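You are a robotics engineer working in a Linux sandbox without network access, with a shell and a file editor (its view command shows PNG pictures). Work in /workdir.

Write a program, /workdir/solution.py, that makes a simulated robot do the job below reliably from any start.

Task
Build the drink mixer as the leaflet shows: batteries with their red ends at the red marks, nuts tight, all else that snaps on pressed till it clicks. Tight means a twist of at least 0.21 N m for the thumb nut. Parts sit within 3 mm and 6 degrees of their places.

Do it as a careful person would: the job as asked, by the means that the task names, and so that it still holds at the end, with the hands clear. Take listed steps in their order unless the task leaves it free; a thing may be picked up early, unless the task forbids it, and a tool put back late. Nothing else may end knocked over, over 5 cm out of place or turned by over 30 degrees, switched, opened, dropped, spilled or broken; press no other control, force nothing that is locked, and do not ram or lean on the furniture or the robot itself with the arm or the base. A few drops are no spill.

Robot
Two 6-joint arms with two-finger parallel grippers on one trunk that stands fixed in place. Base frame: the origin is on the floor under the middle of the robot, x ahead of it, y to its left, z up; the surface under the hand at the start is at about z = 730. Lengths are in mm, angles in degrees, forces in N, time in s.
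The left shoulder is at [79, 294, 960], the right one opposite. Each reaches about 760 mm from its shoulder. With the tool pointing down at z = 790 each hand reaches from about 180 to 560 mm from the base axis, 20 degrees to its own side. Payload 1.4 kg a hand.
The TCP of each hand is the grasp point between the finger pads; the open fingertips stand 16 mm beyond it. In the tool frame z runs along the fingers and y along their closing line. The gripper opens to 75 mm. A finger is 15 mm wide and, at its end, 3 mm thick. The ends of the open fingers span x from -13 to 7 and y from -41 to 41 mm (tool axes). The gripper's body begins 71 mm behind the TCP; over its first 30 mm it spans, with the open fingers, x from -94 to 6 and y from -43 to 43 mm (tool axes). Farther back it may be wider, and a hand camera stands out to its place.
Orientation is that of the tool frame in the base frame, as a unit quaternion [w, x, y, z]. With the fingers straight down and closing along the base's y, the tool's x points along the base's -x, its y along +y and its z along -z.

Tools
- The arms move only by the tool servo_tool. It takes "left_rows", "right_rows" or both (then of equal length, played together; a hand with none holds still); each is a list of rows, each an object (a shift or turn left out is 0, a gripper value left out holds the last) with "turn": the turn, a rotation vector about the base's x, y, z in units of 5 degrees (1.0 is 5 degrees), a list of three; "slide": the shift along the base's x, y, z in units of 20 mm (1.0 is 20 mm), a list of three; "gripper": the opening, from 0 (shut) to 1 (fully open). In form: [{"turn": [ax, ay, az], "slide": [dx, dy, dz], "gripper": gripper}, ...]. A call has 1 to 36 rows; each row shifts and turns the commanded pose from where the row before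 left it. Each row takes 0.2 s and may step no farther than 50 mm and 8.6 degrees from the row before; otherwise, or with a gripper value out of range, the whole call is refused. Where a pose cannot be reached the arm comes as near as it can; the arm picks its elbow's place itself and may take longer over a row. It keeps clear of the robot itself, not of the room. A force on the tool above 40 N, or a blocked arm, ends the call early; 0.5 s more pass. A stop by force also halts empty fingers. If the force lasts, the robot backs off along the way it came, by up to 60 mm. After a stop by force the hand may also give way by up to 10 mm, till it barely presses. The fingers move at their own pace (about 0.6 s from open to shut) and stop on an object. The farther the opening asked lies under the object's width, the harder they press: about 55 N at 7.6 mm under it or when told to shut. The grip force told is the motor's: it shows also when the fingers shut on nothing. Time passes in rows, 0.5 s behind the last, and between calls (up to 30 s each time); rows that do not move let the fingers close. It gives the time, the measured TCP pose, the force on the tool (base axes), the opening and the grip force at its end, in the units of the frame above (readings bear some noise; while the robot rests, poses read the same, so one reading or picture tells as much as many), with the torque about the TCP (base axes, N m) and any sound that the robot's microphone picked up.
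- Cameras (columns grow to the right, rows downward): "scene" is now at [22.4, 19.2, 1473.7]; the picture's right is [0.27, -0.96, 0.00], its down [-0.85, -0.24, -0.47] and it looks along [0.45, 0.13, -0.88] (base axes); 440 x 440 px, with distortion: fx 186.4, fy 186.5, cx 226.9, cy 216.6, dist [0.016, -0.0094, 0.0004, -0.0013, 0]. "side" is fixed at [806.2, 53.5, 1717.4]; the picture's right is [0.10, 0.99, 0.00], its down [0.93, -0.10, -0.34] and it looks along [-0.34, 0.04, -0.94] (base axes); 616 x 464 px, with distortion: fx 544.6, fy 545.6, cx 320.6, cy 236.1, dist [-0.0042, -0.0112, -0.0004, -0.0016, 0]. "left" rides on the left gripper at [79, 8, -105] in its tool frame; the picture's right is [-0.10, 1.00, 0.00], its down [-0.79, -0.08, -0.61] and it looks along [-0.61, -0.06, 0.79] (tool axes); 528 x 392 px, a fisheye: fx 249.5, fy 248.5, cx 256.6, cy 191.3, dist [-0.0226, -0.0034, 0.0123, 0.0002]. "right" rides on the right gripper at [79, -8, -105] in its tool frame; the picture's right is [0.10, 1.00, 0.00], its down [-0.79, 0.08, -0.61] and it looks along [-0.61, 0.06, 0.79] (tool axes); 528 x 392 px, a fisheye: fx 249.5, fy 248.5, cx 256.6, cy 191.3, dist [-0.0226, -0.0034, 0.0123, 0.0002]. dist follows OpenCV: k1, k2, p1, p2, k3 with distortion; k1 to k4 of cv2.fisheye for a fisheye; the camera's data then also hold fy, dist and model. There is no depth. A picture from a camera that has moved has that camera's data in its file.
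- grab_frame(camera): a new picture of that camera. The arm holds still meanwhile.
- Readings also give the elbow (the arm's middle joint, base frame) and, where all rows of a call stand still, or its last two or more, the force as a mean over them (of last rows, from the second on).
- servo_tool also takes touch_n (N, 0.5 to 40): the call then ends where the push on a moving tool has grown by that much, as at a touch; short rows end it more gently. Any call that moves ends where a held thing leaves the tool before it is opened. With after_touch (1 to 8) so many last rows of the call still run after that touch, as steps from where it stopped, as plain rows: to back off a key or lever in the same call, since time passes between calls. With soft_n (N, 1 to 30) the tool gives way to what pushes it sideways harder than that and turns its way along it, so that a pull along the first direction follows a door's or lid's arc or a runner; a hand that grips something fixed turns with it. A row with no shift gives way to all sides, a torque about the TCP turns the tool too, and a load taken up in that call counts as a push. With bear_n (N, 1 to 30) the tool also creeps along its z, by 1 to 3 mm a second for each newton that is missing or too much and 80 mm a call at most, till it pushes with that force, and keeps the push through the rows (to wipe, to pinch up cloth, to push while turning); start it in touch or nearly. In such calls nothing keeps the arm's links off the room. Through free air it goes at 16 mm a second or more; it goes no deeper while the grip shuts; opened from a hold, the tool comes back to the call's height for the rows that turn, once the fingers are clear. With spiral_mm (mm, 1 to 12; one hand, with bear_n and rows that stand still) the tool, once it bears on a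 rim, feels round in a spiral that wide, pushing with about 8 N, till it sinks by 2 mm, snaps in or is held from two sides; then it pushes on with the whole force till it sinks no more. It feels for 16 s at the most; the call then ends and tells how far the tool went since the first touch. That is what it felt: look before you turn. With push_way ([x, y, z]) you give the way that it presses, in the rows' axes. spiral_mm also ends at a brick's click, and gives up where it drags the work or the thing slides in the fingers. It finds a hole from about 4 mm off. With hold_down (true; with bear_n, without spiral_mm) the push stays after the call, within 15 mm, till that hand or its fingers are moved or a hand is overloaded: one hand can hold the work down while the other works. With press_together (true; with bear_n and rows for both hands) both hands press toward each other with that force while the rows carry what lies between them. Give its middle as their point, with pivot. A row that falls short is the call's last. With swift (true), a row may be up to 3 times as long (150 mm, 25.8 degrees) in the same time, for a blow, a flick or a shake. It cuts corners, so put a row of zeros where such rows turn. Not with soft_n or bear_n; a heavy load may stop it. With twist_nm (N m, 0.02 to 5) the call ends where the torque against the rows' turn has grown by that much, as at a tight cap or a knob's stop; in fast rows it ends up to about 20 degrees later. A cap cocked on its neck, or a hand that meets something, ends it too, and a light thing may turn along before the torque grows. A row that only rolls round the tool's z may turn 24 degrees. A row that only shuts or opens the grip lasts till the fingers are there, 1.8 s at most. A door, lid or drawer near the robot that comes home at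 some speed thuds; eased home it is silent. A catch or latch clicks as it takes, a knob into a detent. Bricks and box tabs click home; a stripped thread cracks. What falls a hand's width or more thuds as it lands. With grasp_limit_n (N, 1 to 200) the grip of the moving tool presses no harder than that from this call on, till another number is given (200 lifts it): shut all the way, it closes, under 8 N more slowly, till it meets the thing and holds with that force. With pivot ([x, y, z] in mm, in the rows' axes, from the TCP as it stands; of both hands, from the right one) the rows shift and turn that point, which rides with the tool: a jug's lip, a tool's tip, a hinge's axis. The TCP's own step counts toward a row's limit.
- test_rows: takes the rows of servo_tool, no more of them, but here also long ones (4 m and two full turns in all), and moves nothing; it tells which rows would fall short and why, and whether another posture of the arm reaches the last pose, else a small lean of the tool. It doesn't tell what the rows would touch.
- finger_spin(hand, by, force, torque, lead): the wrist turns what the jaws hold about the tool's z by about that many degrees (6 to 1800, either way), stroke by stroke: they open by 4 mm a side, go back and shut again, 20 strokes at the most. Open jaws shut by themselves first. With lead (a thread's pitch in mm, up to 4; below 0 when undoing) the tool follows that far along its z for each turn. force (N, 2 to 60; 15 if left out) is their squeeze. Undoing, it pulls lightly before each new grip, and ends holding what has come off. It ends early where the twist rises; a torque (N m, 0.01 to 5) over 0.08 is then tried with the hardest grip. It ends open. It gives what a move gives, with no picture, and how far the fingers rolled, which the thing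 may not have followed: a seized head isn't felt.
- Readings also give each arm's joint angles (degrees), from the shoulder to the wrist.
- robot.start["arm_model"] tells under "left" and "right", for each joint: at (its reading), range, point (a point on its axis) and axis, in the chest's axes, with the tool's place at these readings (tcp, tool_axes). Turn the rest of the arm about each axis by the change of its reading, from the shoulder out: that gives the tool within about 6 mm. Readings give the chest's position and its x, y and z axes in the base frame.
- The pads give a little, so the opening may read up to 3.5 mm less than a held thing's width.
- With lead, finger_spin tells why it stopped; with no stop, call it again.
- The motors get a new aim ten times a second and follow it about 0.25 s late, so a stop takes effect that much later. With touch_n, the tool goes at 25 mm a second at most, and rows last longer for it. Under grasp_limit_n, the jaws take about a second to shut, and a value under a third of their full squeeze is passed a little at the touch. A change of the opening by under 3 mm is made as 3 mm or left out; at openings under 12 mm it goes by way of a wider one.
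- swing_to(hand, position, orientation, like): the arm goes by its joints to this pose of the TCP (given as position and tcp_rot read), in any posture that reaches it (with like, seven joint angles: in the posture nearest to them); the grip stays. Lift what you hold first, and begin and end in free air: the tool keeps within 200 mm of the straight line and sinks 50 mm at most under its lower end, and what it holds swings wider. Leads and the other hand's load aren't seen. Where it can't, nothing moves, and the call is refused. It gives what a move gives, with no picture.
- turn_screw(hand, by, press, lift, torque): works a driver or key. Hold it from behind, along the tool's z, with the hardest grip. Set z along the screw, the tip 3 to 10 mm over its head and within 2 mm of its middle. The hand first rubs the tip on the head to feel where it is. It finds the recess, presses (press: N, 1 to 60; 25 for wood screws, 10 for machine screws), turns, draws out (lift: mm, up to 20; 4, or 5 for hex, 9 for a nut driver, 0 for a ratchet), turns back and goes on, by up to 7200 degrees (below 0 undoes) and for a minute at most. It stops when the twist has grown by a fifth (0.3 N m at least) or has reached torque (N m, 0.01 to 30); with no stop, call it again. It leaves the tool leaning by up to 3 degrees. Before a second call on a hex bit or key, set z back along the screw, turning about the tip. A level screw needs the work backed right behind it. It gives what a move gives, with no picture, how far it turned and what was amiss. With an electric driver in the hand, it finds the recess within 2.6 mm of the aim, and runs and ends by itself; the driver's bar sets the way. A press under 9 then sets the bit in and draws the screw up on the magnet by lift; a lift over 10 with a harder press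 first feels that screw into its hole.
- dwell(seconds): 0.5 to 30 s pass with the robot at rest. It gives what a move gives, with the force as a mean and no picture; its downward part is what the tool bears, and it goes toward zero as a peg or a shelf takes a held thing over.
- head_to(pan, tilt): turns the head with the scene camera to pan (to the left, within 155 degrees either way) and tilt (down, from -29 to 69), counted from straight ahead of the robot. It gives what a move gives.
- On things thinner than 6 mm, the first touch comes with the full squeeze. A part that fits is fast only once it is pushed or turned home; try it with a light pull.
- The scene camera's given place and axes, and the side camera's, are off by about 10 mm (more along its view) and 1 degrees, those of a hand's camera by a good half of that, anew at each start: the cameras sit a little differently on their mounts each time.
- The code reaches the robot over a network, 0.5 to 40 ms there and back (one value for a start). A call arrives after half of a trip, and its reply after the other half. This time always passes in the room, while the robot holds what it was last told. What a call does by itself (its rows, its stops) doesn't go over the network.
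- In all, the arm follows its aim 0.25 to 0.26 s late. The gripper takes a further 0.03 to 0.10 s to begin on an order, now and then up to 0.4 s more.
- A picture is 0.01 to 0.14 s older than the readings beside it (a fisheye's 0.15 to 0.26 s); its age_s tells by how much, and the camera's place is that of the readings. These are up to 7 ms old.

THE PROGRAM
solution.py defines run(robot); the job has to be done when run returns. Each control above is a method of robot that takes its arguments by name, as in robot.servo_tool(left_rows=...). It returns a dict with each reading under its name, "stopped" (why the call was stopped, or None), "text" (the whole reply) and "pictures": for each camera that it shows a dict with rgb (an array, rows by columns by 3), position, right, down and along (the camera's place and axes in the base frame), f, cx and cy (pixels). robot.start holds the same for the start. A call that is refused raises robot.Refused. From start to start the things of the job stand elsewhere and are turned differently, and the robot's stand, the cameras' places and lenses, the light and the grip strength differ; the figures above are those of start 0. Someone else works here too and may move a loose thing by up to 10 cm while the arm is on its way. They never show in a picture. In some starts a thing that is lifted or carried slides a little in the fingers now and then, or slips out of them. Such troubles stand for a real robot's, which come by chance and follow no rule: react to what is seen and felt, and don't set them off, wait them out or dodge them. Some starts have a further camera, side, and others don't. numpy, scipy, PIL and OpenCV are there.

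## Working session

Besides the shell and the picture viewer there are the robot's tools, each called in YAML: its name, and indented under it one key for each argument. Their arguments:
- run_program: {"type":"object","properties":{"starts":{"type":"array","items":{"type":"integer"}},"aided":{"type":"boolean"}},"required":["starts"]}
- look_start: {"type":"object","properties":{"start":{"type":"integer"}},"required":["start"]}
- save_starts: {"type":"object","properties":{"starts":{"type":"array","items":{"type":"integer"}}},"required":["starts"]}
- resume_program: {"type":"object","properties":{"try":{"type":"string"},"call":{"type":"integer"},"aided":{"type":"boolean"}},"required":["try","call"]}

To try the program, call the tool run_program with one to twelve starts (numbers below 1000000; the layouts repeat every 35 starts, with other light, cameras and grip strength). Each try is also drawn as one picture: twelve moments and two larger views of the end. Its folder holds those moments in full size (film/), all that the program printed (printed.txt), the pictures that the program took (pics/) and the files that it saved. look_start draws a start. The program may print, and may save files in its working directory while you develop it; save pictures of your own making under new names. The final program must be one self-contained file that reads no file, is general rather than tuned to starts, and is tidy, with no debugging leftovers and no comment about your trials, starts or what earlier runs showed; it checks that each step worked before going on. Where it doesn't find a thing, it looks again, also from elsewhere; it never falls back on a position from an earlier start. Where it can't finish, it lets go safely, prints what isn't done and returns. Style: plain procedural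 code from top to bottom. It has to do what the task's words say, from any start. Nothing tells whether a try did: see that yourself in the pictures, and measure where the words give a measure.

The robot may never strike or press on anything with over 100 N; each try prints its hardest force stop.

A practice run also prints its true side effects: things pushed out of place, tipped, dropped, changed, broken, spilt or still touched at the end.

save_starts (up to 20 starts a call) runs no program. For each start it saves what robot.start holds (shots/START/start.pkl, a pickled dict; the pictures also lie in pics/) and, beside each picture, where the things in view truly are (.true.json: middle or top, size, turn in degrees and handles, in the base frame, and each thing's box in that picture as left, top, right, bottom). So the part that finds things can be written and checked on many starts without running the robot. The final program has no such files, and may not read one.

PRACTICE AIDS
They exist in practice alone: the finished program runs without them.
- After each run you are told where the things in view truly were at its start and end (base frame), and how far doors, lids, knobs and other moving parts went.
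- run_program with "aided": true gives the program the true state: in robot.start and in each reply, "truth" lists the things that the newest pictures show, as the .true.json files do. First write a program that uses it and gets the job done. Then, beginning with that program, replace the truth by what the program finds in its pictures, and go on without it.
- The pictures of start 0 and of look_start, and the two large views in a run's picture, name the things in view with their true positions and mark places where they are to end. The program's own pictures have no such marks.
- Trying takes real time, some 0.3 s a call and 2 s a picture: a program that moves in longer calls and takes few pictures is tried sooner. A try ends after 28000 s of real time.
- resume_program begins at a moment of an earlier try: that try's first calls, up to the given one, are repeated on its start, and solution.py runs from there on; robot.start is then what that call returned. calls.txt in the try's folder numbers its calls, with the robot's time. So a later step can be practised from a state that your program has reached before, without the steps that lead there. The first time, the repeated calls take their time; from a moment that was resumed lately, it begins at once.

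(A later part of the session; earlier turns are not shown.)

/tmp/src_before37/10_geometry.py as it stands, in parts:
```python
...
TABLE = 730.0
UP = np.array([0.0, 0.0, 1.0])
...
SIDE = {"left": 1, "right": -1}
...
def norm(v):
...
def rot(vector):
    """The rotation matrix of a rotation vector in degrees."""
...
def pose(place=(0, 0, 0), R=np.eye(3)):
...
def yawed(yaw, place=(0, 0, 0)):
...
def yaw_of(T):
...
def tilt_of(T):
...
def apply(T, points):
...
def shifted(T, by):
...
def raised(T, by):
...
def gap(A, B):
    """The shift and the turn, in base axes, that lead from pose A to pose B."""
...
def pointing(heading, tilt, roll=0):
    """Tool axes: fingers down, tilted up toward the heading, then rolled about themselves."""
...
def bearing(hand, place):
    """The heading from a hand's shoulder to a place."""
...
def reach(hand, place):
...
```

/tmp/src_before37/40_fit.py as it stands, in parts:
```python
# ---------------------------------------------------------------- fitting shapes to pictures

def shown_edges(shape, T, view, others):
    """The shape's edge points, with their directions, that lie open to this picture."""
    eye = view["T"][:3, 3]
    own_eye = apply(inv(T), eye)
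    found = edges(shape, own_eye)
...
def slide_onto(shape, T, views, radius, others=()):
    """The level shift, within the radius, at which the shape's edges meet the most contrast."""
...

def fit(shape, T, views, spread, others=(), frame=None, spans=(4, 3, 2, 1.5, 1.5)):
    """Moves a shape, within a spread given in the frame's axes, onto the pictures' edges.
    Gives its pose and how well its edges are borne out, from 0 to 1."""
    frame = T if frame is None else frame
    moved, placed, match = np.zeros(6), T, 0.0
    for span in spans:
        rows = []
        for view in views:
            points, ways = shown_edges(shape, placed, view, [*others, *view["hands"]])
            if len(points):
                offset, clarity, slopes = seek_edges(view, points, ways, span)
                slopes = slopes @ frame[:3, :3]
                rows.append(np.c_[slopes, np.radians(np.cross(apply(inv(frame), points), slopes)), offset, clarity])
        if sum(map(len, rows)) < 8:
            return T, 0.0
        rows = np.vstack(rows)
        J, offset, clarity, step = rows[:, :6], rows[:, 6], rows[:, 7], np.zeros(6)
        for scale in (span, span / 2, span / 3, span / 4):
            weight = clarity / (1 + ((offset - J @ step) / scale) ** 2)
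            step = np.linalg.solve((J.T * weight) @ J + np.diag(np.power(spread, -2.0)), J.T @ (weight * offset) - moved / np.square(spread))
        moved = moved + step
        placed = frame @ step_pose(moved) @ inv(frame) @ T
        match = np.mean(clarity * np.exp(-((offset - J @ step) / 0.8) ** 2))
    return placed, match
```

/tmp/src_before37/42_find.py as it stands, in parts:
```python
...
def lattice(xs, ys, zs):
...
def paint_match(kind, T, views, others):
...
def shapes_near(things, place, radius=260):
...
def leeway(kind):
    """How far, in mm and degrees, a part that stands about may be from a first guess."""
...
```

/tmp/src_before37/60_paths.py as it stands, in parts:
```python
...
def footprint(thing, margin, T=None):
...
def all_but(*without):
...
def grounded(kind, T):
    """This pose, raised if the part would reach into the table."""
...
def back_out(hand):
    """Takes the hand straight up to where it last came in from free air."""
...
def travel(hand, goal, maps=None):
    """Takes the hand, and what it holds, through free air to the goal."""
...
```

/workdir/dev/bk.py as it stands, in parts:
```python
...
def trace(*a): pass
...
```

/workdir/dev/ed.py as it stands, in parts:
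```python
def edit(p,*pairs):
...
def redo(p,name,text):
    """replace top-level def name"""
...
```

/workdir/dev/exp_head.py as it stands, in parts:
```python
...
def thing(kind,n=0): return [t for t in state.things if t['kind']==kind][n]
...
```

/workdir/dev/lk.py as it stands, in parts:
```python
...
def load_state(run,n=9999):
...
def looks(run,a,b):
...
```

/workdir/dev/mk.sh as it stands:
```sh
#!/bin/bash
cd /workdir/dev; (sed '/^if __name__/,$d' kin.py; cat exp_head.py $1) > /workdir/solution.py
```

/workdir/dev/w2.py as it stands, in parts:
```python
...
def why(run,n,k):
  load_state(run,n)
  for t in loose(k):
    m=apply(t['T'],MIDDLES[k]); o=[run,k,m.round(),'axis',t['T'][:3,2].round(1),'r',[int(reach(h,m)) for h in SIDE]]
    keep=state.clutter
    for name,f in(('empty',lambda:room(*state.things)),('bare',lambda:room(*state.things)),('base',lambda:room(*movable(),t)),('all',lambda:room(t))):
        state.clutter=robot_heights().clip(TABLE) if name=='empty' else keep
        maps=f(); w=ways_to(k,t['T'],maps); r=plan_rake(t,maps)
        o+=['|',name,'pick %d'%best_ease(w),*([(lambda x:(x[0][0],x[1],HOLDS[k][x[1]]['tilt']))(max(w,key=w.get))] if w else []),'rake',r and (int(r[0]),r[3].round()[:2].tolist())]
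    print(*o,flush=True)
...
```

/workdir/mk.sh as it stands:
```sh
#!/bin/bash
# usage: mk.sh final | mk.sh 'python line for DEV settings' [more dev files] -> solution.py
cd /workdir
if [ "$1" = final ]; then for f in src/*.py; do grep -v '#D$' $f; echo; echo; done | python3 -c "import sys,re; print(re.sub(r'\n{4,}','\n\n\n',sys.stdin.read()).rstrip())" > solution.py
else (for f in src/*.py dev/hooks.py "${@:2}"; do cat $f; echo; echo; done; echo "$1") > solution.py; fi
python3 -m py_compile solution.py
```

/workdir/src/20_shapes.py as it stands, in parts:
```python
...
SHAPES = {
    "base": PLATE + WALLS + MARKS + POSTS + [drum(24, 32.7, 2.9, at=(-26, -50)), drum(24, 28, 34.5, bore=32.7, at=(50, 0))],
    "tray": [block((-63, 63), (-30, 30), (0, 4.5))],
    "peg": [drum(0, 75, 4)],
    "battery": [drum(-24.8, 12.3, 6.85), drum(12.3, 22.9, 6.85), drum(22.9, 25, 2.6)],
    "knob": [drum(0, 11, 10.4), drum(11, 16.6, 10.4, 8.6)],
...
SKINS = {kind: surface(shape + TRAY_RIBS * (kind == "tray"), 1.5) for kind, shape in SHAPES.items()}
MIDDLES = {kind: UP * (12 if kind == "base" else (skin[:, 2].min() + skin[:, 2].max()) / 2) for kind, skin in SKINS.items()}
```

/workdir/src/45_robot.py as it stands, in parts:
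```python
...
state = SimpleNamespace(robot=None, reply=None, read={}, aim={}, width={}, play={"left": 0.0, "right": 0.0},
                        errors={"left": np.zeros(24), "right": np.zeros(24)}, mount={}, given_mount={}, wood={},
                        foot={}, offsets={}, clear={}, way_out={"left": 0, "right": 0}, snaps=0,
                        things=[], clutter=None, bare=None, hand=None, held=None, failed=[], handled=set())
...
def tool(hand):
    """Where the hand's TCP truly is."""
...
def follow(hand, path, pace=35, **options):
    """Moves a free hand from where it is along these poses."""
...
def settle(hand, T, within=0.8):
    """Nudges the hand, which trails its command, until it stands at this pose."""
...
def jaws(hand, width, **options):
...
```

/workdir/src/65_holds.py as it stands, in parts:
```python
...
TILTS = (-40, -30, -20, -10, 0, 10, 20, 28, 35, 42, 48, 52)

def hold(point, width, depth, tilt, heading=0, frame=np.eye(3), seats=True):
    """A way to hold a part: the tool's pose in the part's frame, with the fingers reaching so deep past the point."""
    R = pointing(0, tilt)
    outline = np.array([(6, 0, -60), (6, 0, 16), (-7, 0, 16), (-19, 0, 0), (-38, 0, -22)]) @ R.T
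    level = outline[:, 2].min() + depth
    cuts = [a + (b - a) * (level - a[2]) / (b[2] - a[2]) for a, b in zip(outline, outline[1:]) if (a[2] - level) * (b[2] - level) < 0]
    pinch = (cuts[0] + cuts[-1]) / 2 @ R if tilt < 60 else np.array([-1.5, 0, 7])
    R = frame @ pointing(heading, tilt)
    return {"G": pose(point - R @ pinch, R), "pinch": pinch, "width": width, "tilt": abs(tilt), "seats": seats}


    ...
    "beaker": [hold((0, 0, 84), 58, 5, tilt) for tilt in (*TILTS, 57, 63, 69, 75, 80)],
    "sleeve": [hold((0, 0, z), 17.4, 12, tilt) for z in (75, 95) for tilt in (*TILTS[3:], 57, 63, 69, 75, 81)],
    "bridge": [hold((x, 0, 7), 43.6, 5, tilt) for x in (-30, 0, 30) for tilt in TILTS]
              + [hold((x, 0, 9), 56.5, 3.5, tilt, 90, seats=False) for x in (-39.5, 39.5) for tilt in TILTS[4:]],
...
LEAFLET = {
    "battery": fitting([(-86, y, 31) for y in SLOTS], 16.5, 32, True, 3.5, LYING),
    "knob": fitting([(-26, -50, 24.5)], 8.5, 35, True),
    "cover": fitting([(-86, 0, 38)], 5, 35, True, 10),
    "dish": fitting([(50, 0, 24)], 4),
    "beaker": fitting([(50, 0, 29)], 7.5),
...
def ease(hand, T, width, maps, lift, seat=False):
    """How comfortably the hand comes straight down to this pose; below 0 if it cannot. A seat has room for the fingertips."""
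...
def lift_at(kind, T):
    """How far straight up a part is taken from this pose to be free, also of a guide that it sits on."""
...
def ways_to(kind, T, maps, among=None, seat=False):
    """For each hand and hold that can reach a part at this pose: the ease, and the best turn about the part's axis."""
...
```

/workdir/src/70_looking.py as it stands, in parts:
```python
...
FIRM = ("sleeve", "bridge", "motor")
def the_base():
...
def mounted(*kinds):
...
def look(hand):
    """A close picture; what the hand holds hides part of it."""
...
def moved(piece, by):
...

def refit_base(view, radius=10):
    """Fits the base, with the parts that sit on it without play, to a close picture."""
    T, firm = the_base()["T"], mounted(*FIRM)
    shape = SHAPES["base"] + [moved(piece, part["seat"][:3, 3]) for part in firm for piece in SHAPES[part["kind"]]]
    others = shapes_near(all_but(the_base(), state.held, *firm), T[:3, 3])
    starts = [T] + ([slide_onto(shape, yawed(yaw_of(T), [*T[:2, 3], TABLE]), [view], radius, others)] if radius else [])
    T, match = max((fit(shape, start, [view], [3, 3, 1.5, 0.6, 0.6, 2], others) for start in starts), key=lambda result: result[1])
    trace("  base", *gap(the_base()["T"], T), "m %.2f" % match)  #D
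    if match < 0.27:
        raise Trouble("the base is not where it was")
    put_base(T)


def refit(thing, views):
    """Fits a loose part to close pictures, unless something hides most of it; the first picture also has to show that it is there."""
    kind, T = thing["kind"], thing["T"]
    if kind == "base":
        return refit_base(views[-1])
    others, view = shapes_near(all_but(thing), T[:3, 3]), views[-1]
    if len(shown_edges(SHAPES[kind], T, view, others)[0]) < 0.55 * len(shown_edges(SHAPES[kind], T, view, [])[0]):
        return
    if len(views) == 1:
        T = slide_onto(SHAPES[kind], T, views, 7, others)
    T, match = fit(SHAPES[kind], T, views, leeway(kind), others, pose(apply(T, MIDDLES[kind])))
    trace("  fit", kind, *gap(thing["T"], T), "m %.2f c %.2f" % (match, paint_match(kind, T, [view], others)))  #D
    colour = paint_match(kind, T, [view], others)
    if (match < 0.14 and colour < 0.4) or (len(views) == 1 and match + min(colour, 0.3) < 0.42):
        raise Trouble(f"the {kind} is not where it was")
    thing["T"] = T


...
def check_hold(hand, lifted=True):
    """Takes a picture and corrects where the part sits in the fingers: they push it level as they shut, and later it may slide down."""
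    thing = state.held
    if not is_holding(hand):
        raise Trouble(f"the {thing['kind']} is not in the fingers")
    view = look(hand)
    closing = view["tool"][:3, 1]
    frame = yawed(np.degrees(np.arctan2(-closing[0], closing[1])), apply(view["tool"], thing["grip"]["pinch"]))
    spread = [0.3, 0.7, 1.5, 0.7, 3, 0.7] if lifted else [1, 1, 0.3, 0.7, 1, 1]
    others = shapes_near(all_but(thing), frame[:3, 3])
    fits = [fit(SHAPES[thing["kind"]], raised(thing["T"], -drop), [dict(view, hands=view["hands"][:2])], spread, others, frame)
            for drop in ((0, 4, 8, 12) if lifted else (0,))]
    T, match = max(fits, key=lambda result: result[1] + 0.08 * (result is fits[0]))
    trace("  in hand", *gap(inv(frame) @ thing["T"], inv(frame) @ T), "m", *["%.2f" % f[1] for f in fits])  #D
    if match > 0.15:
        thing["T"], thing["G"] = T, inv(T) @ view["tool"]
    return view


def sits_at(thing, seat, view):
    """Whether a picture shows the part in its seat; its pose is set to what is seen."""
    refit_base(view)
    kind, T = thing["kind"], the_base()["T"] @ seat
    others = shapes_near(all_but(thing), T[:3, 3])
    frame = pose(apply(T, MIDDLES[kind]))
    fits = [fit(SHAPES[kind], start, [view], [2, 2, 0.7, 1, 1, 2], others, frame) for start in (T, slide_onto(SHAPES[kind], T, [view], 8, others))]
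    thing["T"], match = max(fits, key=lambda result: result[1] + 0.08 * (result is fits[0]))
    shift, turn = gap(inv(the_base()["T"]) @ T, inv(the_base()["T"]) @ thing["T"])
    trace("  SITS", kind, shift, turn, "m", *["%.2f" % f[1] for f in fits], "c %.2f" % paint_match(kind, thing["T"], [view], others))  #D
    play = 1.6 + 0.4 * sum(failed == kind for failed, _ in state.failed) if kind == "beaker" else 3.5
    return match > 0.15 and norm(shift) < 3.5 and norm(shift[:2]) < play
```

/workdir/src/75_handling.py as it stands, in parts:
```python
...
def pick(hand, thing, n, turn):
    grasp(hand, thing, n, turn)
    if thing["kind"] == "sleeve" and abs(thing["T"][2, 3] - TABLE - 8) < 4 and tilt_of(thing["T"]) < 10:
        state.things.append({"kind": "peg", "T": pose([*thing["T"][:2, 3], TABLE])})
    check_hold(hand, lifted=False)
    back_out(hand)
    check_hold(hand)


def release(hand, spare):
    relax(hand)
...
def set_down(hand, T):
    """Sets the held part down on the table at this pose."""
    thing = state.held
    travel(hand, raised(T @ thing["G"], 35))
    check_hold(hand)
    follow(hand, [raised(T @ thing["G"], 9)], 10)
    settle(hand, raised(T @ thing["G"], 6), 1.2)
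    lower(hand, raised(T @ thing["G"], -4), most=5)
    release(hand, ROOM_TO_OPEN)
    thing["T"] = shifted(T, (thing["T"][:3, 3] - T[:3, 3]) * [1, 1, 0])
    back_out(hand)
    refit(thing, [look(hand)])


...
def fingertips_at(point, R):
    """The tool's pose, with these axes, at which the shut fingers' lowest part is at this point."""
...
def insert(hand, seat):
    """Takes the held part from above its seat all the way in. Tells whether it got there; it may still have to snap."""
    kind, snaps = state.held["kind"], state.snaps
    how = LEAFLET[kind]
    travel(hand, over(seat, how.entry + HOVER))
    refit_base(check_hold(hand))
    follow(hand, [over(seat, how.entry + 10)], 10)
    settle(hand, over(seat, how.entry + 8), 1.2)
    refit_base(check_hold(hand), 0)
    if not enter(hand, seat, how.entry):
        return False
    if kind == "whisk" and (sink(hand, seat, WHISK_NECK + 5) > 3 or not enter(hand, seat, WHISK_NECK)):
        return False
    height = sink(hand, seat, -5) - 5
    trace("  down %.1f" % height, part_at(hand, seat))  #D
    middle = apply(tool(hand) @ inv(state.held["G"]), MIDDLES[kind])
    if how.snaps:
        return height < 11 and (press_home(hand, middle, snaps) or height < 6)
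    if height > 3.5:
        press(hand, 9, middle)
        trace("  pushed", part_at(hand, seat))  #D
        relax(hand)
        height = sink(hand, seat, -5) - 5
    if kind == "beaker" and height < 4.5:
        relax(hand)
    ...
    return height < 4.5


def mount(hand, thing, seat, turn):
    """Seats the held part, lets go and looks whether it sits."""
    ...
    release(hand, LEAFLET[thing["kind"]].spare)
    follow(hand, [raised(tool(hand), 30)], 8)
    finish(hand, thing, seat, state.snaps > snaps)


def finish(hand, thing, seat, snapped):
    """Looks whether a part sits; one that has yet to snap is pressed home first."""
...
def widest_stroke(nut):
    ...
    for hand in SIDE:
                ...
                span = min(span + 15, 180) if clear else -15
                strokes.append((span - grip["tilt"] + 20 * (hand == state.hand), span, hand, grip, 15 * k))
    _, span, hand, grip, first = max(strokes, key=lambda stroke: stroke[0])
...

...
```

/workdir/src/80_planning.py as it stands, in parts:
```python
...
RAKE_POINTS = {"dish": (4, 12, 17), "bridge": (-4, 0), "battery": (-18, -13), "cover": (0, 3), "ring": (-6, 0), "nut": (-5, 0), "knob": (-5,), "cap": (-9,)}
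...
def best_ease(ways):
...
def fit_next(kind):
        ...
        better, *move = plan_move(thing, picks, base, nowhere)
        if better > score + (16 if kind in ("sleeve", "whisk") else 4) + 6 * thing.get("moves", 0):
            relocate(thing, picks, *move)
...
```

```bash
cd /workdir && cat > dev/bf.py <<'E'
exec(open('/workdir/dev/lk.py').read().split("if __name__")[0])
import time
for x in sys.argv[1:]:
    r,s,n=x.split(':'); run='%s_start%s'%(r,s); load_state(run,int(n))
    for n,view,things in looks(run,int(n),int(n)):
        state.things=things; T=the_base()['T']; firm=mounted(*FIRM)
        shape = SHAPES["base"] + [moved(piece, part["seat"][:3, 3]) for part in firm for piece in SHAPES[part["kind"]]]
        held=[t for t in things if 'G' in t and 'seat' not in t and norm((t['T']@t['G'])[:3,3]-view['tool'][:3,3])<12]
        others = shapes_near(all_but(the_base(), *held, *firm), T[:3, 3])
        print(x,'edges',len(shown_edges(shape,T,view,[*others,*view['hands']])[0]),'z',(T[2,3]-TABLE).round(1),'tilt',tilt_of(T).round(1))
        for dz in (0,-8,8):
          for rad in (10,20):
            t0=time.time(); S=slide_onto(shape, yawed(yaw_of(T), [*T[:2, 3], TABLE+dz]), [view], rad, others)
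            for spans in ((4,3,2,1.5,1.5),(8,6,4,3,2,1.5,1.5)):
                F,m=fit(shape,S,[view],[3,3,1.5,.6,.6,2],others,spans=spans); print('   ',dz,rad,spans[0],*gap(T,F),'%.2f'%m,'%.1fs'%(time.time()-t0),end='')
            print()
E
./mk.sh "DEV.most=9"; python3 dev/bf.py 038:179:232 038:181:287 038:175:910 038:175:1485 035:78:1565 036:105:218 2>&1 | cut -c1-170
```

```text
038:179:232 edges 700 z 0.0 tilt 0.0
    0 10 4 [9.14 4.06 0.18] [-0.11 -0.24  1.46] 0.25 0.1s    0 10 8 [10.39  3.59  2.15] [-0.13 -0.16  4.84] 0.52 0.2s
    0 20 4 [9.14 4.06 0.18] [-0.11 -0.24  1.46] 0.25 0.1s    0 20 8 [10.39  3.59  2.15] [-0.13 -0.16  4.84] 0.52 0.2s
    -8 10 4 [11.35  1.17 -6.04] [-0.17 -0.4   0.61] 0.18 0.1s    -8 10 8 [11.03  4.28 -0.7 ] [ 1.42 -0.28  4.84] 0.34 0.2s
    -8 20 4 [16.14  3.16 -3.48] [ 0.12 -0.14  2.08] 0.25 0.1s    -8 20 8 [10.58  3.53  1.97] [-0.13 -0.2   4.83] 0.51 0.2s
    8 10 4 [7.15 9.21 7.3 ] [0.48 0.13 0.31] 0.20 0.1s    8 10 8 [9.49 6.2  3.37] [-1.27  1.12  1.58] 0.24 0.2s
    8 20 4 [10.2  13.68  8.02] [ 0.35  0.72 -0.04] 0.19 0.1s    8 20 8 [10.18 13.64  7.99] [ 0.32  0.75 -0.06] 0.19 0.2s
038:181:287 edges 329 z -1.4 tilt 0.3
    0 10 4 [5.15 2.8  1.51] [-0.12  0.09 -0.03] 0.62 0.1s    0 10 8 [5.15 2.8  1.52] [-0.13  0.09 -0.03] 0.62 0.1s
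    0 20 4 [5.15 2.8  1.51] [-0.12  0.09 -0.03] 0.62 0.1s    0 20 8 [5.15 2.8  1.52] [-0.13  0.09 -0.03] 0.62 0.1s
    -8 10 4 [-0.53  6.66 -4.54] [-0.1  -0.44 -0.45] 0.38 0.1s    -8 10 8 [ 3.07  4.03 -0.4 ] [0.46 1.1  0.6 ] 0.40 0.1s
    -8 20 4 [-0.53  6.66 -4.54] [-0.1  -0.44 -0.45] 0.38 0.1s    -8 20 8 [ 3.07  4.03 -0.4 ] [0.46 1.1  0.6 ] 0.40 0.1s
    8 10 4 [10.23 -0.54  6.86] [-0.27  0.39  0.37] 0.43 0.1s    8 10 8 [7.81 1.05 4.4 ] [-0.45 -0.07  0.22] 0.47 0.1s
    8 20 4 [11.58 -1.49  8.33] [-0.41  0.34  0.49] 0.34 0.1s    8 20 8 [11.76 -1.84  9.05] [-0.92  0.53  0.61] 0.34 0.1s
038:175:910 edges 222 z -2.2 tilt 0.6
    0 10 4 [-2.15  0.33 -0.21] [ 0.05  0.15 -1.07] 0.36 0.1s    0 10 8 [-2.41 -1.61 -0.78] [-0.11 -0.02 -0.7 ] 0.36 0.1s
    0 20 4 [-2.15  0.33 -0.21] [ 0.05  0.15 -1.07] 0.36 0.1s    0 20 8 [-2.41 -1.61 -0.78] [-0.11 -0.02 -0.7 ] 0.36 0.1s
    -8 10 4 [-2.47 -2.37 -4.52] [-0.95  0.25 -0.81] 0.41 0.1s    -8 10 8 [-2.58 -2.24 -3.96] [-1.06  0.42 -0.87] 0.42 0.1s
    -8 20 4 [-2.47 -2.37 -4.52] [-0.95  0.25 -0.81] 0.41 0.1s    -8 20 8 [-2.58 -2.24 -3.96] [-1.06  0.42 -0.87] 0.42 0.1s
    8 10 4 [-0.22  5.15  8.26] [0.2  0.06 0.05] 0.23 0.1s    8 10 8 [-1.83  1.9   6.03] [ 0.04  0.24 -1.47] 0.23 0.2s
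    8 20 4 [ 2.52 16.23 11.18] [-1.07  0.28 -1.32] 0.23 0.1s    8 20 8 [ 2.78 15.6  10.16] [-1.49 -0.12 -1.42] 0.25 0.2s
038:175:1485 edges 183 z -0.8 tilt 1.0
    0 10 4 [-0.97 -0.58 -0.25] [ 0.7  -0.51 -0.88] 0.36 0.1s    0 10 8 [-0.96 -0.58 -0.23] [ 0.69 -0.51 -0.89] 0.35 0.2s
    0 20 4 [-0.97 -0.58 -0.25] [ 0.7  -0.51 -0.88] 0.36 0.1s    0 20 8 [-0.96 -0.58 -0.23] [ 0.69 -0.51 -0.89] 0.35 0.2s
    -8 10 4 [-0.88 -2.44 -6.68] [ 0.36 -0.53 -0.62] 0.34 0.1s    -8 10 8 [-0.75 -2.03 -6.03] [ 1.13 -0.64 -0.67] 0.33 0.2s
    -8 20 4 [-0.88 -2.44 -6.68] [ 0.36 -0.53 -0.62] 0.34 0.1s    -8 20 8 [-0.75 -2.03 -6.03] [ 1.13 -0.64 -0.67] 0.33 0.2s
    8 10 4 [0.03 1.63 6.34] [ 0.46  0.01 -0.18] 0.27 0.1s    8 10 8 [-1.12  2.11  6.47] [ 0.52  0.28 -0.53] 0.27 0.2s
    8 20 4 [0.03 1.63 6.34] [ 0.46  0.01 -0.18] 0.27 0.1s    8 20 8 [-1.12  2.11  6.47] [ 0.52  0.28 -0.53] 0.27 0.2s
035:78:1565 edges 251 z 4.3 tilt 1.0
    0 10 4 [-0.86 -2.51 -5.11] [-1.29 -0.17 -1.74] 0.48 0.1s    0 10 8 [-1.26 -3.67 -4.  ] [-0.85 -0.23 -1.86] 0.56 0.2s
    0 20 4 [-0.86 -2.51 -5.11] [-1.29 -0.17 -1.74] 0.48 0.1s    0 20 8 [-1.26 -3.67 -4.  ] [-0.85 -0.23 -1.86] 0.56 0.2s
    -8 10 4 [  0.2    1.91 -11.64] [-0.05  0.48 -1.42] 0.45 0.1s    -8 10 8 [ -0.33   0.31 -10.04] [ 0.24  0.38 -1.58] 0.48 0.2s
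    -8 20 4 [  0.2    1.91 -11.64] [-0.05  0.48 -1.42] 0.45 0.1s    -8 20 8 [ -0.33   0.31 -10.04] [ 0.24  0.38 -1.58] 0.48 0.2s
    8 10 4 [-0.86 -4.21  5.77] [-1.14 -0.19 -1.41] 0.31 0.1s    8 10 8 [-1.18 -6.75  1.02] [-2.33  0.24 -1.29] 0.37 0.2s
    8 20 4 [-0.86 -4.21  5.77] [-1.14 -0.19 -1.41] 0.31 0.1s    8 20 8 [-1.18 -6.75  1.02] [-2.33  0.24 -1.29] 0.37 0.2s
036:105:218 edges 678 z -2.2 tilt 0.5
    0 10 4 [-10.6   -0.51   0.27] [0.9  1.71 1.24] 0.22 0.1s    0 10 8 [-3.28 -0.3  -3.67] [ 0.34  0.38 -0.19] 0.43 0.2s
    0 20 4 [-10.6   -0.51   0.27] [0.9  1.71 1.24] 0.22 0.1s    0 20 8 [-3.28 -0.3  -3.67] [ 0.34  0.38 -0.19] 0.43 0.2s
    -8 10 4 [-0.28  1.97 -5.5 ] [ 0.89 -0.18  0.57] 0.34 0.1s    -8 10 8 [-3.12 -0.26 -3.78] [ 0.34  0.34 -0.17] 0.43 0.2s
    -8 20 4 [-0.28  1.97 -5.5 ] [ 0.89 -0.18  0.57] 0.34 0.1s    -8 20 8 [-3.12 -0.26 -3.78] [ 0.34  0.34 -0.17] 0.43 0.2s
    8 10 4 [6.55 7.7  9.67] [ 0.92 -1.02  1.3 ] 0.15 0.1s    8 10 8 [ 2.37  5.33 10.54] [-0.56 -0.03 -0.1 ] 0.20 0.2s
    8 20 4 [10.96 19.03 10.25] [ 0.44  0.08 -0.11] 0.19 0.1s    8 20 8 [11.71 18.98  9.93] [0.09 0.37 0.35] 0.19 0.2s
```

```bash
cd /workdir && cat > /tmp/e1.py <<'E'
exec(open('/workdir/dev/ed.py').read())
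edit('src/70_looking.py',
('''    starts = [T] + ([slide_onto(shape, yawed(yaw_of(T), [*T[:2, 3], TABLE]), [view], radius, others)] if radius else [])
    T, match = max((fit(shape, start, [view], [3, 3, 1.5, 0.6, 0.6, 2], others) for start in starts), key=lambda result: result[1])
''','''    slid = slide_onto(shape, yawed(yaw_of(T), [*T[:2, 3], TABLE]), [view], radius, others)
    T, match = likeliest([fit(shape, start, [view], [3, 3, 1.5, 0.6, 0.6, 2], others, spans=coarse + SPANS)
                          for start, coarse in ((T, ()), (slid, ()), (slid, (8, 6)))], 0.03)
'''),
('''def refit_base(view, radius=10):''','''def likeliest(fits, bonus=0.08):
    """The best of some fits; the first, made from where the thing should be, has a head start."""
    return max(fits, key=lambda result: result[1] + bonus * (result is fits[0]))


def refit_base(view, radius=10):'''),
('''    T, match = max(fits, key=lambda result: result[1] + 0.08 * (result is fits[0]))
    trace("  in hand"''','''    T, match = likeliest(fits)
    trace("  in hand"'''),
('''    thing["T"], match = max(fits, key=lambda result: result[1] + 0.08 * (result is fits[0]))
''','''    thing["T"], match = likeliest(fits)
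'''),
('''    play = 1.6 + 0.4 * sum(failed == kind for failed, _ in state.failed) if kind == "beaker" else 3.5
    return match > 0.15 and norm(shift) < 3.5 and norm(shift[:2]) < play''','''    return match > 0.15 and norm(shift) < 3.5'''),
('''    """Fits a loose part to close pictures, unless something hides most of it; the first picture also has to show that it is there."""''',
'''    """Fits a loose part to close pictures, unless something hides most of it; the last picture has to show that it is still there."""'''),
('''    T, match = fit(SHAPES[kind], T, views, leeway(kind), others, pose(apply(T, MIDDLES[kind])))
    trace("  fit", kind, *gap(thing["T"], T), "m %.2f c %.2f" % (match, paint_match(kind, T, [view], others)))  #D
    colour = paint_match(kind, T, [view], others)
    if (match < 0.14 and colour < 0.4) or (len(views) == 1 and match + min(colour, 0.3) < 0.42):
''','''    middle = pose(apply(T, MIDDLES[kind]))
    T = fit(SHAPES[kind], T, views, leeway(kind), others, middle)[0]
    match, colour = fit(SHAPES[kind], T, [view], leeway(kind), others, middle, SPANS[-2:])[1], paint_match(kind, T, [view], others)
    trace("  fit", kind, *gap(thing["T"], T), "m %.2f c %.2f v %d" % (match, colour, len(views)))  #D
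    doubts = sum(failed == kind for failed, _ in state.failed[:-1])
    if (match < 0.14 and colour < 0.4) or (len(views) == 1 and match + min(colour, 0.3) < 0.42 - 0.06 * doubts):
'''),
('''    spread = [0.3, 0.7, 1.5, 0.7, 3, 0.7] if lifted''','''    spread = [0.3, 0.7, 1.5, 0.7, 0.5 if thing["kind"] == "beaker" else 3, 0.7] if lifted'''),
)
edit('src/40_fit.py',
('frame=None, spans=(4, 3, 2, 1.5, 1.5)):','frame=None, spans=SPANS):'),
('''fitting shapes to pictures

''','''fitting shapes to pictures

SPANS = (4, 3, 2, 1.5, 1.5)


'''))
edit('src/75_handling.py',
('refit_base(check_hold(hand), 0)','refit_base(check_hold(hand))'),
('''    travel(hand, raised(T @ thing["G"], 35))
    check_hold(hand)
''','''    travel(hand, raised(T @ thing["G"], lift_at(thing["kind"], T)))
    check_hold(hand)
'''),
('''def mount(hand, thing, seat, turn):''','''def centre(hand, thing, seat):
    """Shifts a part that has play in its seat till it is seen to stand in the middle."""
    kind, grip, aside = thing["kind"], thing["grip"], np.zeros(3)
    for tried in range(4):
        sits_at(thing, seat, look(hand))
        home = the_base()["T"] @ seat
        off = (apply(thing["T"], MIDDLES[kind]) - apply(home, MIDDLES[kind])) * [1, 1, 0]
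        trace("  centre", off)  #D
        if not 1.3 + 0.3 * tried < norm(off) < 7:
            break
        aside -= 0.7 * off * (tried > 0)
        follow(hand, [shifted(home @ grip["G"], off + 4 * UP)], 8)
        settle(hand, shifted(home @ grip["G"], off), 0.7)
        jaws(hand, 0)
        settle(hand, shifted(tool(hand), aside - off + 2 * UP), 0.5)
        jaws(hand, grip["width"] + LEAFLET[kind].spare)
        follow(hand, [raised(tool(hand), 30)], 8)


def mount(hand, thing, seat, turn):'''),
('''    follow(hand, [raised(tool(hand), 30)], 8)
    finish(hand''','''    follow(hand, [raised(tool(hand), 30)], 8)
    if thing["kind"] == "beaker":
        centre(hand, thing, seat @ yawed(turn))
    finish(hand'''),
('strokes.append((span - grip["tilt"] + 20 * (hand == state.hand), span','strokes.append((span - 2.5 * grip["tilt"] + 20 * (hand == state.hand) - 200 * (span < 45), span'),
)
edit('src/80_planning.py',
('(16 if kind in ("sleeve", "whisk") else 4)','{"sleeve": 10, "whisk": 16}.get(kind, 4)'))
E
python3 /tmp/e1.py && cat src/42_find.py
```

```text
# ---------------------------------------------------------------- finding the parts
# A paint is a range of log(red / green), log(blue / green) and log(green), all zero for the table.

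PAINTS = {"red": ((0.5, -0.4, -4), (4, 0.7, 2)), "teal": ((-4, 0.03, -2), (-0.25, 0.62, 2)), "blue": ((-4, 0.6, -2.5), (0, 4, 2)),
          "brass": ((-0.05, -4, -2), (0.5, -0.33, 2)), "dark": ((-0.35, -0.1, -4), (0.3, 0.7, -0.95)),
          "pale": ((-0.25, 0.1, -0.55), (0.06, 0.55, 2)), "grey": ((-0.3, 0.14, -1.3), (0.08, 0.65, 2))}
AREA = ((160, 860), (-620, 620))
OBLONG = ("base", "tray", "cover", "bridge")
LYING = rot([0, 90, 0])
RESTS = {kind: [pose()] for kind in SHAPES}
RESTS["battery"] = [pose([0, 0, 7.3], LYING)]
RESTS["sleeve"] = [pose([0, 0, 8]), pose([-57, 0, 9], LYING)]
RESTS["whisk"] = [pose(), pose([-56, 0, 10.5], rot([0, 87.6, 0]))]
RESTS["beaker"] = [pose(), pose([-45, 0, 26.8], rot([0, 88.7, 0]))]
RESTS["motor"] = [pose(), pose([-20, 0, 20], LYING)]
RESTS["cap"] = [pose(), pose([-18, 0, 24.4], LYING)]
RESTS["knob"] = [pose(), pose([-8, 0, 10.6], LYING)]
COUNTS = {"base": 1, "tray": 1, "cover": 1, "bridge": 1, "beaker": 1, "sleeve": 2, "cap": 1, "motor": 1, "dish": 1, "whisk": 1,
          "battery": 4, "nut": 2, "knob": 1, "ring": 2}


def lattice(xs, ys, zs):
    return np.array([(x, y, z) for x in xs for y in ys for z in zs], float)


def outline(x, y, z):
    return np.vstack([lattice(np.linspace(-x, x, 5), (-y, y), [z]), lattice((-x, x), np.linspace(-y, y, 5), [z])])


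def spot(paint, z, inner, outer):
    return [(paint, 1, np.vstack([circle(inner, z, 8), circle(inner * 0.6, z, 4)])), (paint, -1, circle(outer, z, 12))]


def roller(paint, radius, length):
    along = np.linspace(0.15, 0.85, 4) * length
    beside = np.r_[lattice([0], (-radius - 9, radius + 9), along), lattice([0], (-radius / 2, radius / 2), (-9, length + 9))]
    return [(paint, 1, lattice([-0.8 * radius], (-radius / 3, radius / 3), along)), (paint, -1, beside)]


# Points of each part that show a paint, and points beside it that do not, each group with its weight.
PROBES = {
    "base": [("pale", 0.6, lattice((-40, 20, 80, 122), (-64, -25, 25, 64), [24])), ("dark", 0.6, outline(28, 57, 36) - [86, 0, 0]),
             ("teal", 0.6, outline(28, 57, 42) - [86, 0, 0]), ("pale", -0.6, outline(142, 84, 24)), ("dark", -0.6, outline(42, 71, 36) - [86, 0, 0])],
    "battery": [("teal", 0.65, lattice([0], [0], (-17, -10, -3, 4))), ("red", 0.6, lattice([0], [0], (15, 18))),
                ("teal", -0.6, lattice([0], (-12, 12), (-15, 0))), ("red", -0.6, lattice([0], (-12, 12), [16]))],
    "knob": spot("red", 12, 6, 17),
    "cover": [("teal", 1, outline(27, 56, 6)), ("teal", -1, outline(38, 67, 6))],
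    "tray": [("grey", 1, outline(56, 24, 4)), ("grey", -1, outline(70, 38, 4))],
    "dish": spot("grey", 6, 24, 37),
    "beaker": spot("dark", 90, 18, 36),
    "sleeve": [("dark", 1, lattice([0], [0], range(15, 112, 16))), ("dark", -1, np.vstack([circle(20, z, 6) for z in (70, 105)]))],
    "bridge": [("pale", 1, outline(63, 17, 12)), ("pale", -0.8, outline(74, 28, 12)), ("pale", -0.3, circle(5, 12, 3))],
    "ring": spot("blue", 6, 8, 17),
    "nut": spot("brass", 12, 10, 20),
    "whisk": [("grey", 0.8, circle(7, 105, 6)), ("grey", -1, circle(25, 105, 8)), ("grey", 0.4, circle(4, 5, 3)), ("grey", -0.4, circle(21, 5, 8))],
    "motor": spot("grey", 40, 15, 27),
    "cap": spot("red", 30, 19, 32),
}
PROBES_LYING = {
    "sleeve": [("dark", 1, lattice([0], [0], range(8, 112, 16))), ("dark", -1, np.r_[lattice([0], (-18, 18), (20, 57, 94)), [[0, 0, -12], [0, 0, 125]]])],
    "whisk": [("grey", 0.6, lattice([0], (-6, 6), (95, 105))), ("grey", 0.3, lattice([0], [0], (4, 25, 45, 65))),
              ("grey", -1, np.r_[lattice([0], (-11, 11), (25, 65)), lattice([0], (-23, 23), [100]), [[0, 0, 122]]])],
    "beaker": roller("grey", 27, 90),
    "motor": roller("grey", 20, 40),
    "cap": roller("red", 24, 36),
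    "knob": roller("red", 10, 17),
}


def probes(kind, T):
    """The paints, weights and points by which a part at this pose is known."""
    if abs(T[2, 2]) > 0.7:
        return [(paint, weight, apply(T, points)) for paint, weight, points in PROBES[kind]]
    across = unit(np.cross(UP, T[:3, 2]))
    T = pose(T[:3, 3], np.c_[np.cross(across, T[:3, 2]), across, T[:3, 2]])
    return [(paint, weight, apply(T, points)) for paint, weight, points in PROBES_LYING.get(kind, PROBES[kind])]


def tones(view):
    red, green, blue = np.moveaxis(np.log(cv2.GaussianBlur(view["colour"], (0, 0), 0.6) + 0.03), -1, 0)
    return np.dstack([red - green, blue - green, green])


def is_wood(view):
    redness, blueness, brightness = np.moveaxis(tones(view), -1, 0)
    return (redness > -0.09) & (redness < 0.08) & (blueness > -0.2) & (blueness < 0.11) & (brightness > -1.1)


def painted(view, paint):
    """How well each pixel matches a paint, and whether it shows the room at all."""
    if paint not in view:
        low, high = np.array(PAINTS[paint], np.float32)
        inside = np.minimum(tones(view) - low, high - tones(view)) / np.float32([0.15, 0.1, 0.4])
        shown = view["field"] * view["clear"]
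        view[paint] = (255 * np.dstack([np.clip(inside.min(2) + 0.5, 0, 1) * shown, shown])).astype(np.uint8)
    return view[paint]


def add_depth(views, things):
    """Enters in each picture how far off, pixel by pixel, these things hide what lies behind them."""
    for view in views:
        depth = np.full(view["field"].shape, np.inf, np.float32)
        for thing in things:
            points = apply(thing["T"], SKINS[thing["kind"]])
            pixels = np.round(project(view, points)).astype(int).clip(0, np.array(depth.shape[::-1]) - 1)
            np.minimum.at(depth, (pixels[:, 1], pixels[:, 0]), norm(points - view["T"][:3, 3]).astype(np.float32))
        view["depth"] = np.minimum(view.get("depth", np.inf), cv2.erode(depth, np.ones((3, 3))))


def laid_out(view, image, x, y, z):
    """An image of this picture laid onto a level grid, and how far each point of the grid is from the camera."""
    eye = view["T"][:3, 3]
    away = np.sqrt(((x - eye[0]) ** 2 + (z - eye[2]) ** 2).astype(np.float32)[:, None] + ((y - eye[1]) ** 2).astype(np.float32))
    return cv2.remap(image, plane_pixels(view, x, y, z), None, cv2.INTER_NEAREST if image.ndim == 2 else cv2.INTER_LINEAR), away


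def paint_layer(paint, views, x, y, z):
    """The share of the pictures that show this paint, at each point of a level grid."""
    total = np.zeros((len(x), len(y), 2), np.float32)
    for view in views:
        depth, away = laid_out(view, view["depth"], x, y, z)
        total += laid_out(view, painted(view, paint), x, y, z)[0] * (away < depth + 6)[..., None]
    return total[..., 0] / (total[..., 1] + 30 + 8 * len(views))


def likely_places(kind, rest, views, area, count):
    """The poses in this area at which a part's probes meet their paints best."""
    x, y = (low - 150 + 2.0 * np.arange(4 * int((high - low + 300) / 8)) for low, high in area)
    yaws = [0] if kind not in OBLONG and tilt_of(rest) < 1 else range(0, 360, 4 if kind == "base" else 6)
    best, best_yaw, layers = np.full((len(x) - 150, len(y) - 150), -9, np.float32), np.zeros((len(x) - 150, len(y) - 150)), {}
    for yaw in yaws:
        score = np.zeros_like(best)
        for paint, weight, points in probes(kind, yawed(yaw) @ rest):
            for i, j, level in np.round(points / [2, 2, 6]).astype(int).clip([-75, -75, 0], 74):
                if (paint, level) not in layers:
                    layers[paint, level] = paint_layer(paint, views, x, y, TABLE + 6 * level)
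                score += np.float32(weight / len(points)) * layers[paint, level][75 + i:i - 75, 75 + j:j - 75]
        best_yaw[score > best] = yaw
        best = np.maximum(best, score)
    best = cv2.GaussianBlur(best, (0, 0), 0.7)
    i, j = np.nonzero((best == ndimage.maximum_filter(best, 15)) & (best > 0.12))
    return [yawed(best_yaw[i[k], j[k]], [x[75 + i[k]], y[75 + j[k]], TABLE]) @ rest for k in np.argsort(-best[i, j])[:count]]


def open_to(view, points, others):
    eye = view["T"][:3, 3]
    free = np.ones(len(points), bool)
    for shape, place in others:
        free &= ~hides(shape, apply(inv(place), points), apply(inv(place), eye), 0)
    return free


def paint_match(kind, T, views, others):
    score = 0
    for paint, weight, points in probes(kind, T):
        total = sum(open_to(view, points, [*others, *view["hands"]]) @ sample(painted(view, paint), project(view, points)).astype(float)
                    for view in views)
        score += weight * total[0] / (total[1] + 100)
    return score


def nearest_views(views, T, others, count):
    middle = T[None, :3, 3] + 10 * UP
    seeing = [view for view in views if sample(view["field"] * view["clear"], project(view, middle))[0] > 0.99 and open_to(view, middle, others)[0]]
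    return sorted(seeing, key=lambda view: norm(view["T"][:3, 3] - middle[0]))[:count]


def shapes_near(things, place, radius=260):
    return [(SHAPES[thing["kind"]], thing["T"]) for thing in things if norm(thing["T"][:2, 3] - place[:2]) < radius]


def leeway(kind):
    """How far, in mm and degrees, a part that stands about may be from a first guess."""
    return [3, 3, 1.2, 1, 1, 6] if kind == "battery" else [3, 3, 1, 0.3, 0.3, 4]


def guesses(kind, views, known, count):
    """Likely poses of a part, batch by batch: on the table each way it can rest, then, if it may have been dropped, on the base."""
    for rest in RESTS[kind]:
        poses = likely_places(kind, rest, views, AREA, count)
        in_tray = [any(overlaps(kind, raised(T, -4), other) for other in known if other["kind"] == "tray") for T in poses]
        yield [raised(T, 4 * inside) for T, inside in zip(poses, in_tray)]
    for rest in RESTS[kind] if kind in state.handled and known else []:
        base = known[0]["T"]
        for level in (24, 36) if kind == "battery" else (24,):
            poses = likely_places(kind, raised(rest, level), views, base[:2, 3, None] + [-150, 150], count)
            yield [T for T in poses if (np.abs(apply(inv(base) @ T, MIDDLES[kind])[:2]) < [130, 72]).all()]


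def judged(kind, T, views, known):
    """A guess fitted to the pictures, with a score from 0 to 1."""
    middle = apply(T, MIDDLES[kind])
    others = shapes_near(known, middle)
    seeing = nearest_views(views, pose(middle), others, 8) or nearest_views(views, pose(middle), [], 8)
    others += [(SHAPES[part["kind"]], T @ part["seat"]) for part in mounted() if kind == "base"]
    if not seeing:
        return {"kind": kind, "T": T, "score": 0}
    T = slide_onto(SHAPES[kind], T, seeing[:4], 4, others)
    T, match = fit(SHAPES[kind], T, seeing, leeway(kind), others, pose(apply(T, MIDDLES[kind])))
    return {"kind": kind, "T": T, "score": match * np.clip(paint_match(kind, T, seeing, others) / 0.7, 0, 1)}


def search(kind, views, known, wanted, earlier, seats):
    """Candidates for a kind of part, best first; those near where such a part was before count a little more."""
    found = []
    for batch in itertools.chain([earlier + seats], guesses(kind, views, known, wanted + 7)):
        for T in batch:
            if any(T is seat for seat in seats) or not any(overlaps(kind, T, other) for other in known):
                found.append(judged(kind, T, views, known))
                found[-1]["score"] += 0.07 * any(norm(T[:2, 3] - before[:2, 3]) < 130 for before in earlier)
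        found.sort(key=lambda thing: -thing["score"])
        found = [thing for n, thing in enumerate(found) if not any(overlaps(kind, thing["T"], other) for other in found[:n])]
        if sum(thing["score"] > 0.45 for thing in found) >= wanted:
            break
    return found


def overlaps(kind, T, other):
    """Whether a part at this pose would stand inside another."""
    middle = apply(inv(other["T"]) @ T, MIDDLES[kind])
    solid = [dict(piece, bore=0) for piece in SHAPES[other["kind"]]]
    return hides(solid, middle[None], middle + 0.5, 4)[0]
```

```bash
cd /workdir && grep -h TROUBLE runs/0[23]*/trace.txt | cut -d' ' -f3- | sed 's/ @.*//' | sort | uniq -c | sort -rn; grep "TROUBLE.*\(slipped\|knocked\|not in the fin\)" runs/0[23]*/trace.txt | cut -c6-150; grep -c . runs/0[23]*/trace.txt | awk -F: '{s+=$2} END {print s}'; grep -h "JOB\|MOVE" runs/0[23]*/trace.txt | wc -l
```

```text
     28 the battery cannot be reached
     12 the battery is not where it was
      9 the sleeve cannot be reached
      7 no clear way
      7 no beaker is to be seen
      6 the hand is held back
      5 the base is not where it was
      5 the base is not to be seen
      2 the dish is not where it was
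      2 the beaker does not go in
      1 the whisk is not where it was
      1 the sleeve is not where it was
      1 the nut is not where it was
      1 the nut cannot be reached
      1 the motor is not where it was
      1 the knob is not where it was
      1 the fingers missed the motor
      1 the fingers missed the battery
      1 the cover is not where it was
      1 the cap is not where it was
      1 the bridge slipped out of the fingers
      1 the beaker is not in the fingers
      1 the battery does not go in
035_start85/trace.txt:564 TROUBLE the beaker is not in the fingers @ fit_next pick check_hold
038_start196/trace.txt:667 TROUBLE the bridge slipped out of the fingers @ fit_next pick back_out follow steer servo
9790
408
```

```bash
cd /workdir && cat > /tmp/e2.py <<'E'
exec(open('/workdir/dev/ed.py').read())
edit('src/75_handling.py',
('''        jaws(hand, 0)
        settle(hand, shifted(tool(hand), aside - off + 2 * UP), 0.5)
        jaws(hand, grip["width"] + LEAFLET[kind].spare)
''','''        jaws(hand, 0)
        thing["G"], state.held = grip["G"], thing
        settle(hand, shifted(tool(hand), aside - off + 2 * UP), 0.5)
        release(hand, LEAFLET[kind].spare)
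'''),
('''    back_out(hand)
    refit(thing, [look(hand)])


def drawn''','''    back_out(hand)
    refit(thing, [look(hand)], 16)


def drawn'''))
edit('src/70_looking.py',('def refit(thing, views):','def refit(thing, views, radius=7):'),('slide_onto(SHAPES[kind], T, views, 7, others)','slide_onto(SHAPES[kind], T, views, radius, others)'))
edit('src/42_find.py',('range(0, 360, 4 if kind == "base" else 6)','range(-90, 90 if kind == "sleeve" else 270, 4 if kind == "base" else 6)'))
edit('src/65_holds.py',
('''def hold(point, width, depth, tilt, heading=0, frame=np.eye(3), seats=True):
    """A way to hold a part: the tool's pose in the part's frame, with the fingers reaching so deep past the point."""''',
'''def hold(point, width, depth, tilt, heading=0, frame=np.eye(3), seats=True, past=9):
    """A way to hold a part: the tool's pose in the part's frame. The fingers reach so deep below the point or, from the side, so far past it."""'''),
('np.array([-1.5, 0, 7])','np.array([-1.5, 0, 16 - past])'),
('''for tilt in (*TILTS[3:], 57, 63, 69, 75, 81)],''','''for tilt in (*TILTS[3:], 57, 63, 69, 75, 81)]
              + [hold((0, 0, 85), 17.4, 12, tilt, seats=False, past=4.5) for tilt in (63, 72, 81)],'''))
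redo('src/80_planning.py','plan_rake','''
def stances(thing, toward):
    """Where and how the shut fingertips can take a part along: a bonus, their place, and their tilt, roll and turn.
    Round parts are pressed behind their middle, lest they tip; a battery is rolled under a finger's flat side, or hooked."""
    kind = thing["kind"]
    middle, skin = apply(thing["T"], MIDDLES[kind]), apply(grounded(kind, thing["T"]), SKINS[kind])
    rolls, level = kind == "battery", skin[:, 2].max() - {"battery": 8, "dish": 6, "bridge": 6}.get(kind, 3)
    for tilt, roll, turn in lattice((15, 35, 45, 52, 58, 63, 68)[3 * rolls:], (90, -90, 60, -60, 0)[:5 - 3 * rolls], (0, 12, -12)):
        for rank, near in enumerate(RAKE_POINTS[kind]):
            yield 8 * (abs(roll) == 90 and kind != "bridge") - 3 * rank, np.r_[(middle + toward * near)[:2], level], tilt, roll, turn
    for tilt, roll, turn in lattice((25, 35, 45, 52), [0], (0, 12, -12, 24, -24)) if rolls else []:
        behind = ((skin - middle) @ toward).min() - 9 - tilt / 6
        yield 0, np.r_[(middle + toward * behind)[:2], TABLE + 2], tilt, roll, turn


def plan_rake(thing, maps):
    """The best way to draw a part toward the robot with the fingertips: its merit, the hand, the tool's pose and the pull."""
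    kind = thing["kind"]
    if kind not in RAKE_POINTS:
        return None
    middle, rolls = apply(thing["T"], MIDDLES[kind]), kind == "battery"
    hand = min(SIDE, key=lambda hand: reach(hand, middle))
    heading = bearing(hand, middle)
    toward = -rot([0, 0, heading])[:, 0]
    pulls = [rot([0, 0, turn]) @ toward * length for length in ((40,) if rolls else (90, 60, 35)) for turn in (0, 30, -30, 60, -60)[:5 - 2 * rolls]]
    pulls = [pull for pull in pulls if all(maps[2][footprint(thing, 0, drawn(thing, pull * share))].max() < TABLE + 9 for share in (0.35, 0.7, 1))]
    gains = [np.clip(best_ease(ways_to(kind, drawn(thing, pull), maps)), 0, 30) + 0.1 * pull @ toward for pull in pulls]
    order, options = np.argsort(gains)[::-1], []
    for bonus, point, tilt, roll, turn in stances(thing, toward):
        T = fingertips_at(point, pointing(heading + turn, tilt, roll))
        there = ease(hand, T, 0, maps, 30)
        k = next((k for k in order if there >= 0 and min(ease(hand, shifted(T, pulls[k] * share), 0, maps, 30, True) for share in (0.5, 1)) >= 0), None)
        if k is not None:
            options.append((there + gains[k] + bonus, hand, T, pulls[k]))
    return max(options, key=lambda option: option[0], default=None)
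''')
E
python3 /tmp/e2.py && ./mk.sh "DEV.most=9" && python3 dev/w2.py 038_start181 492 battery; python3 dev/w2.py 038_start187 310 battery;  python3 dev/w2.py 038_start194 900 sleeve; dev/t.sh 038_start194 700 900
```

```text
038_start181 battery [699. 168. 736.] axis [-0.4 -0.9  0. ] r [652, 792] | empty pick 31 ('l', 32, 48) rake (71, [-39.0, 8.0]) | bare pick -50 rake (38, [-38.0, -13.0]) | base pick -50 rake (38, [-38.0, -13.0]) | all pick -50 rake None
038_start187 battery [656. 308. 735.] axis [-0.5  0.9  0. ] r [596, 851] | empty pick 33 ('l', 42, 35) rake (71, [-40.0, -1.0]) | bare pick -50 rake (66, [-40.0, -1.0]) | base pick -50 rake (66, [-40.0, -1.0]) | all pick -50 rake (50, [-35.0, 20.0])
038_start194 sleeve [ 330. -238.  738.] axis [-0.1 -1.   0. ] r [601, 276] | empty pick 38 ('r', 30, 81) rake None | bare pick 38 ('r', 30, 81) rake None | base pick 38 ('r', 30, 81) rake None | all pick 38 ('r', 30, 81) rake None
701   fit sleeve [0.1 0.1 0.1] [-0. -0.  0.] m 0.44 c 0.69
702   shut sleeve [-1.1 -0.2 -0.3] [ 0.2 -0.1  0.3] w 16.9
703   in hand [ 0.5 -0.3  0.1] [-0.3  0.1 -0. ] m 0.44
705   in hand [0.5 0.1 0.2] [ 0.  -0.4  0. ] m 0.52 0.38 0.36 0.34
708   in hand [-0.   0.1  0. ] [ 0.1  0.  -0. ] m 0.55 0.42 0.43 0.39
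720   fit sleeve [-0.6  1.1 -0.7] [-0.1 -0.2  0. ] m 0.61 c 0.80
720 CK 709s cpu 96s
720 JOB sleeve [ 334.3 -173.3] [104.   0.] ('left', 18) tilt 28 345 270 merit 45
726   fit sleeve [ 5.7  4.2 -0.1] [ 0. -0.  0.] m 0.10 c 0.00
726 TROUBLE the sleeve is not where it was @ fit_next pick grasp refit
779 CK 814s cpu 127s
779 TROUBLE the sleeve cannot be reached @ fit_next move_away
831 CK 904s cpu 151s
831 TROUBLE the sleeve cannot be reached @ fit_next move_away
883 CK 974s cpu 171s
883 TROUBLE the sleeve cannot be reached @ fit_next move_away
```

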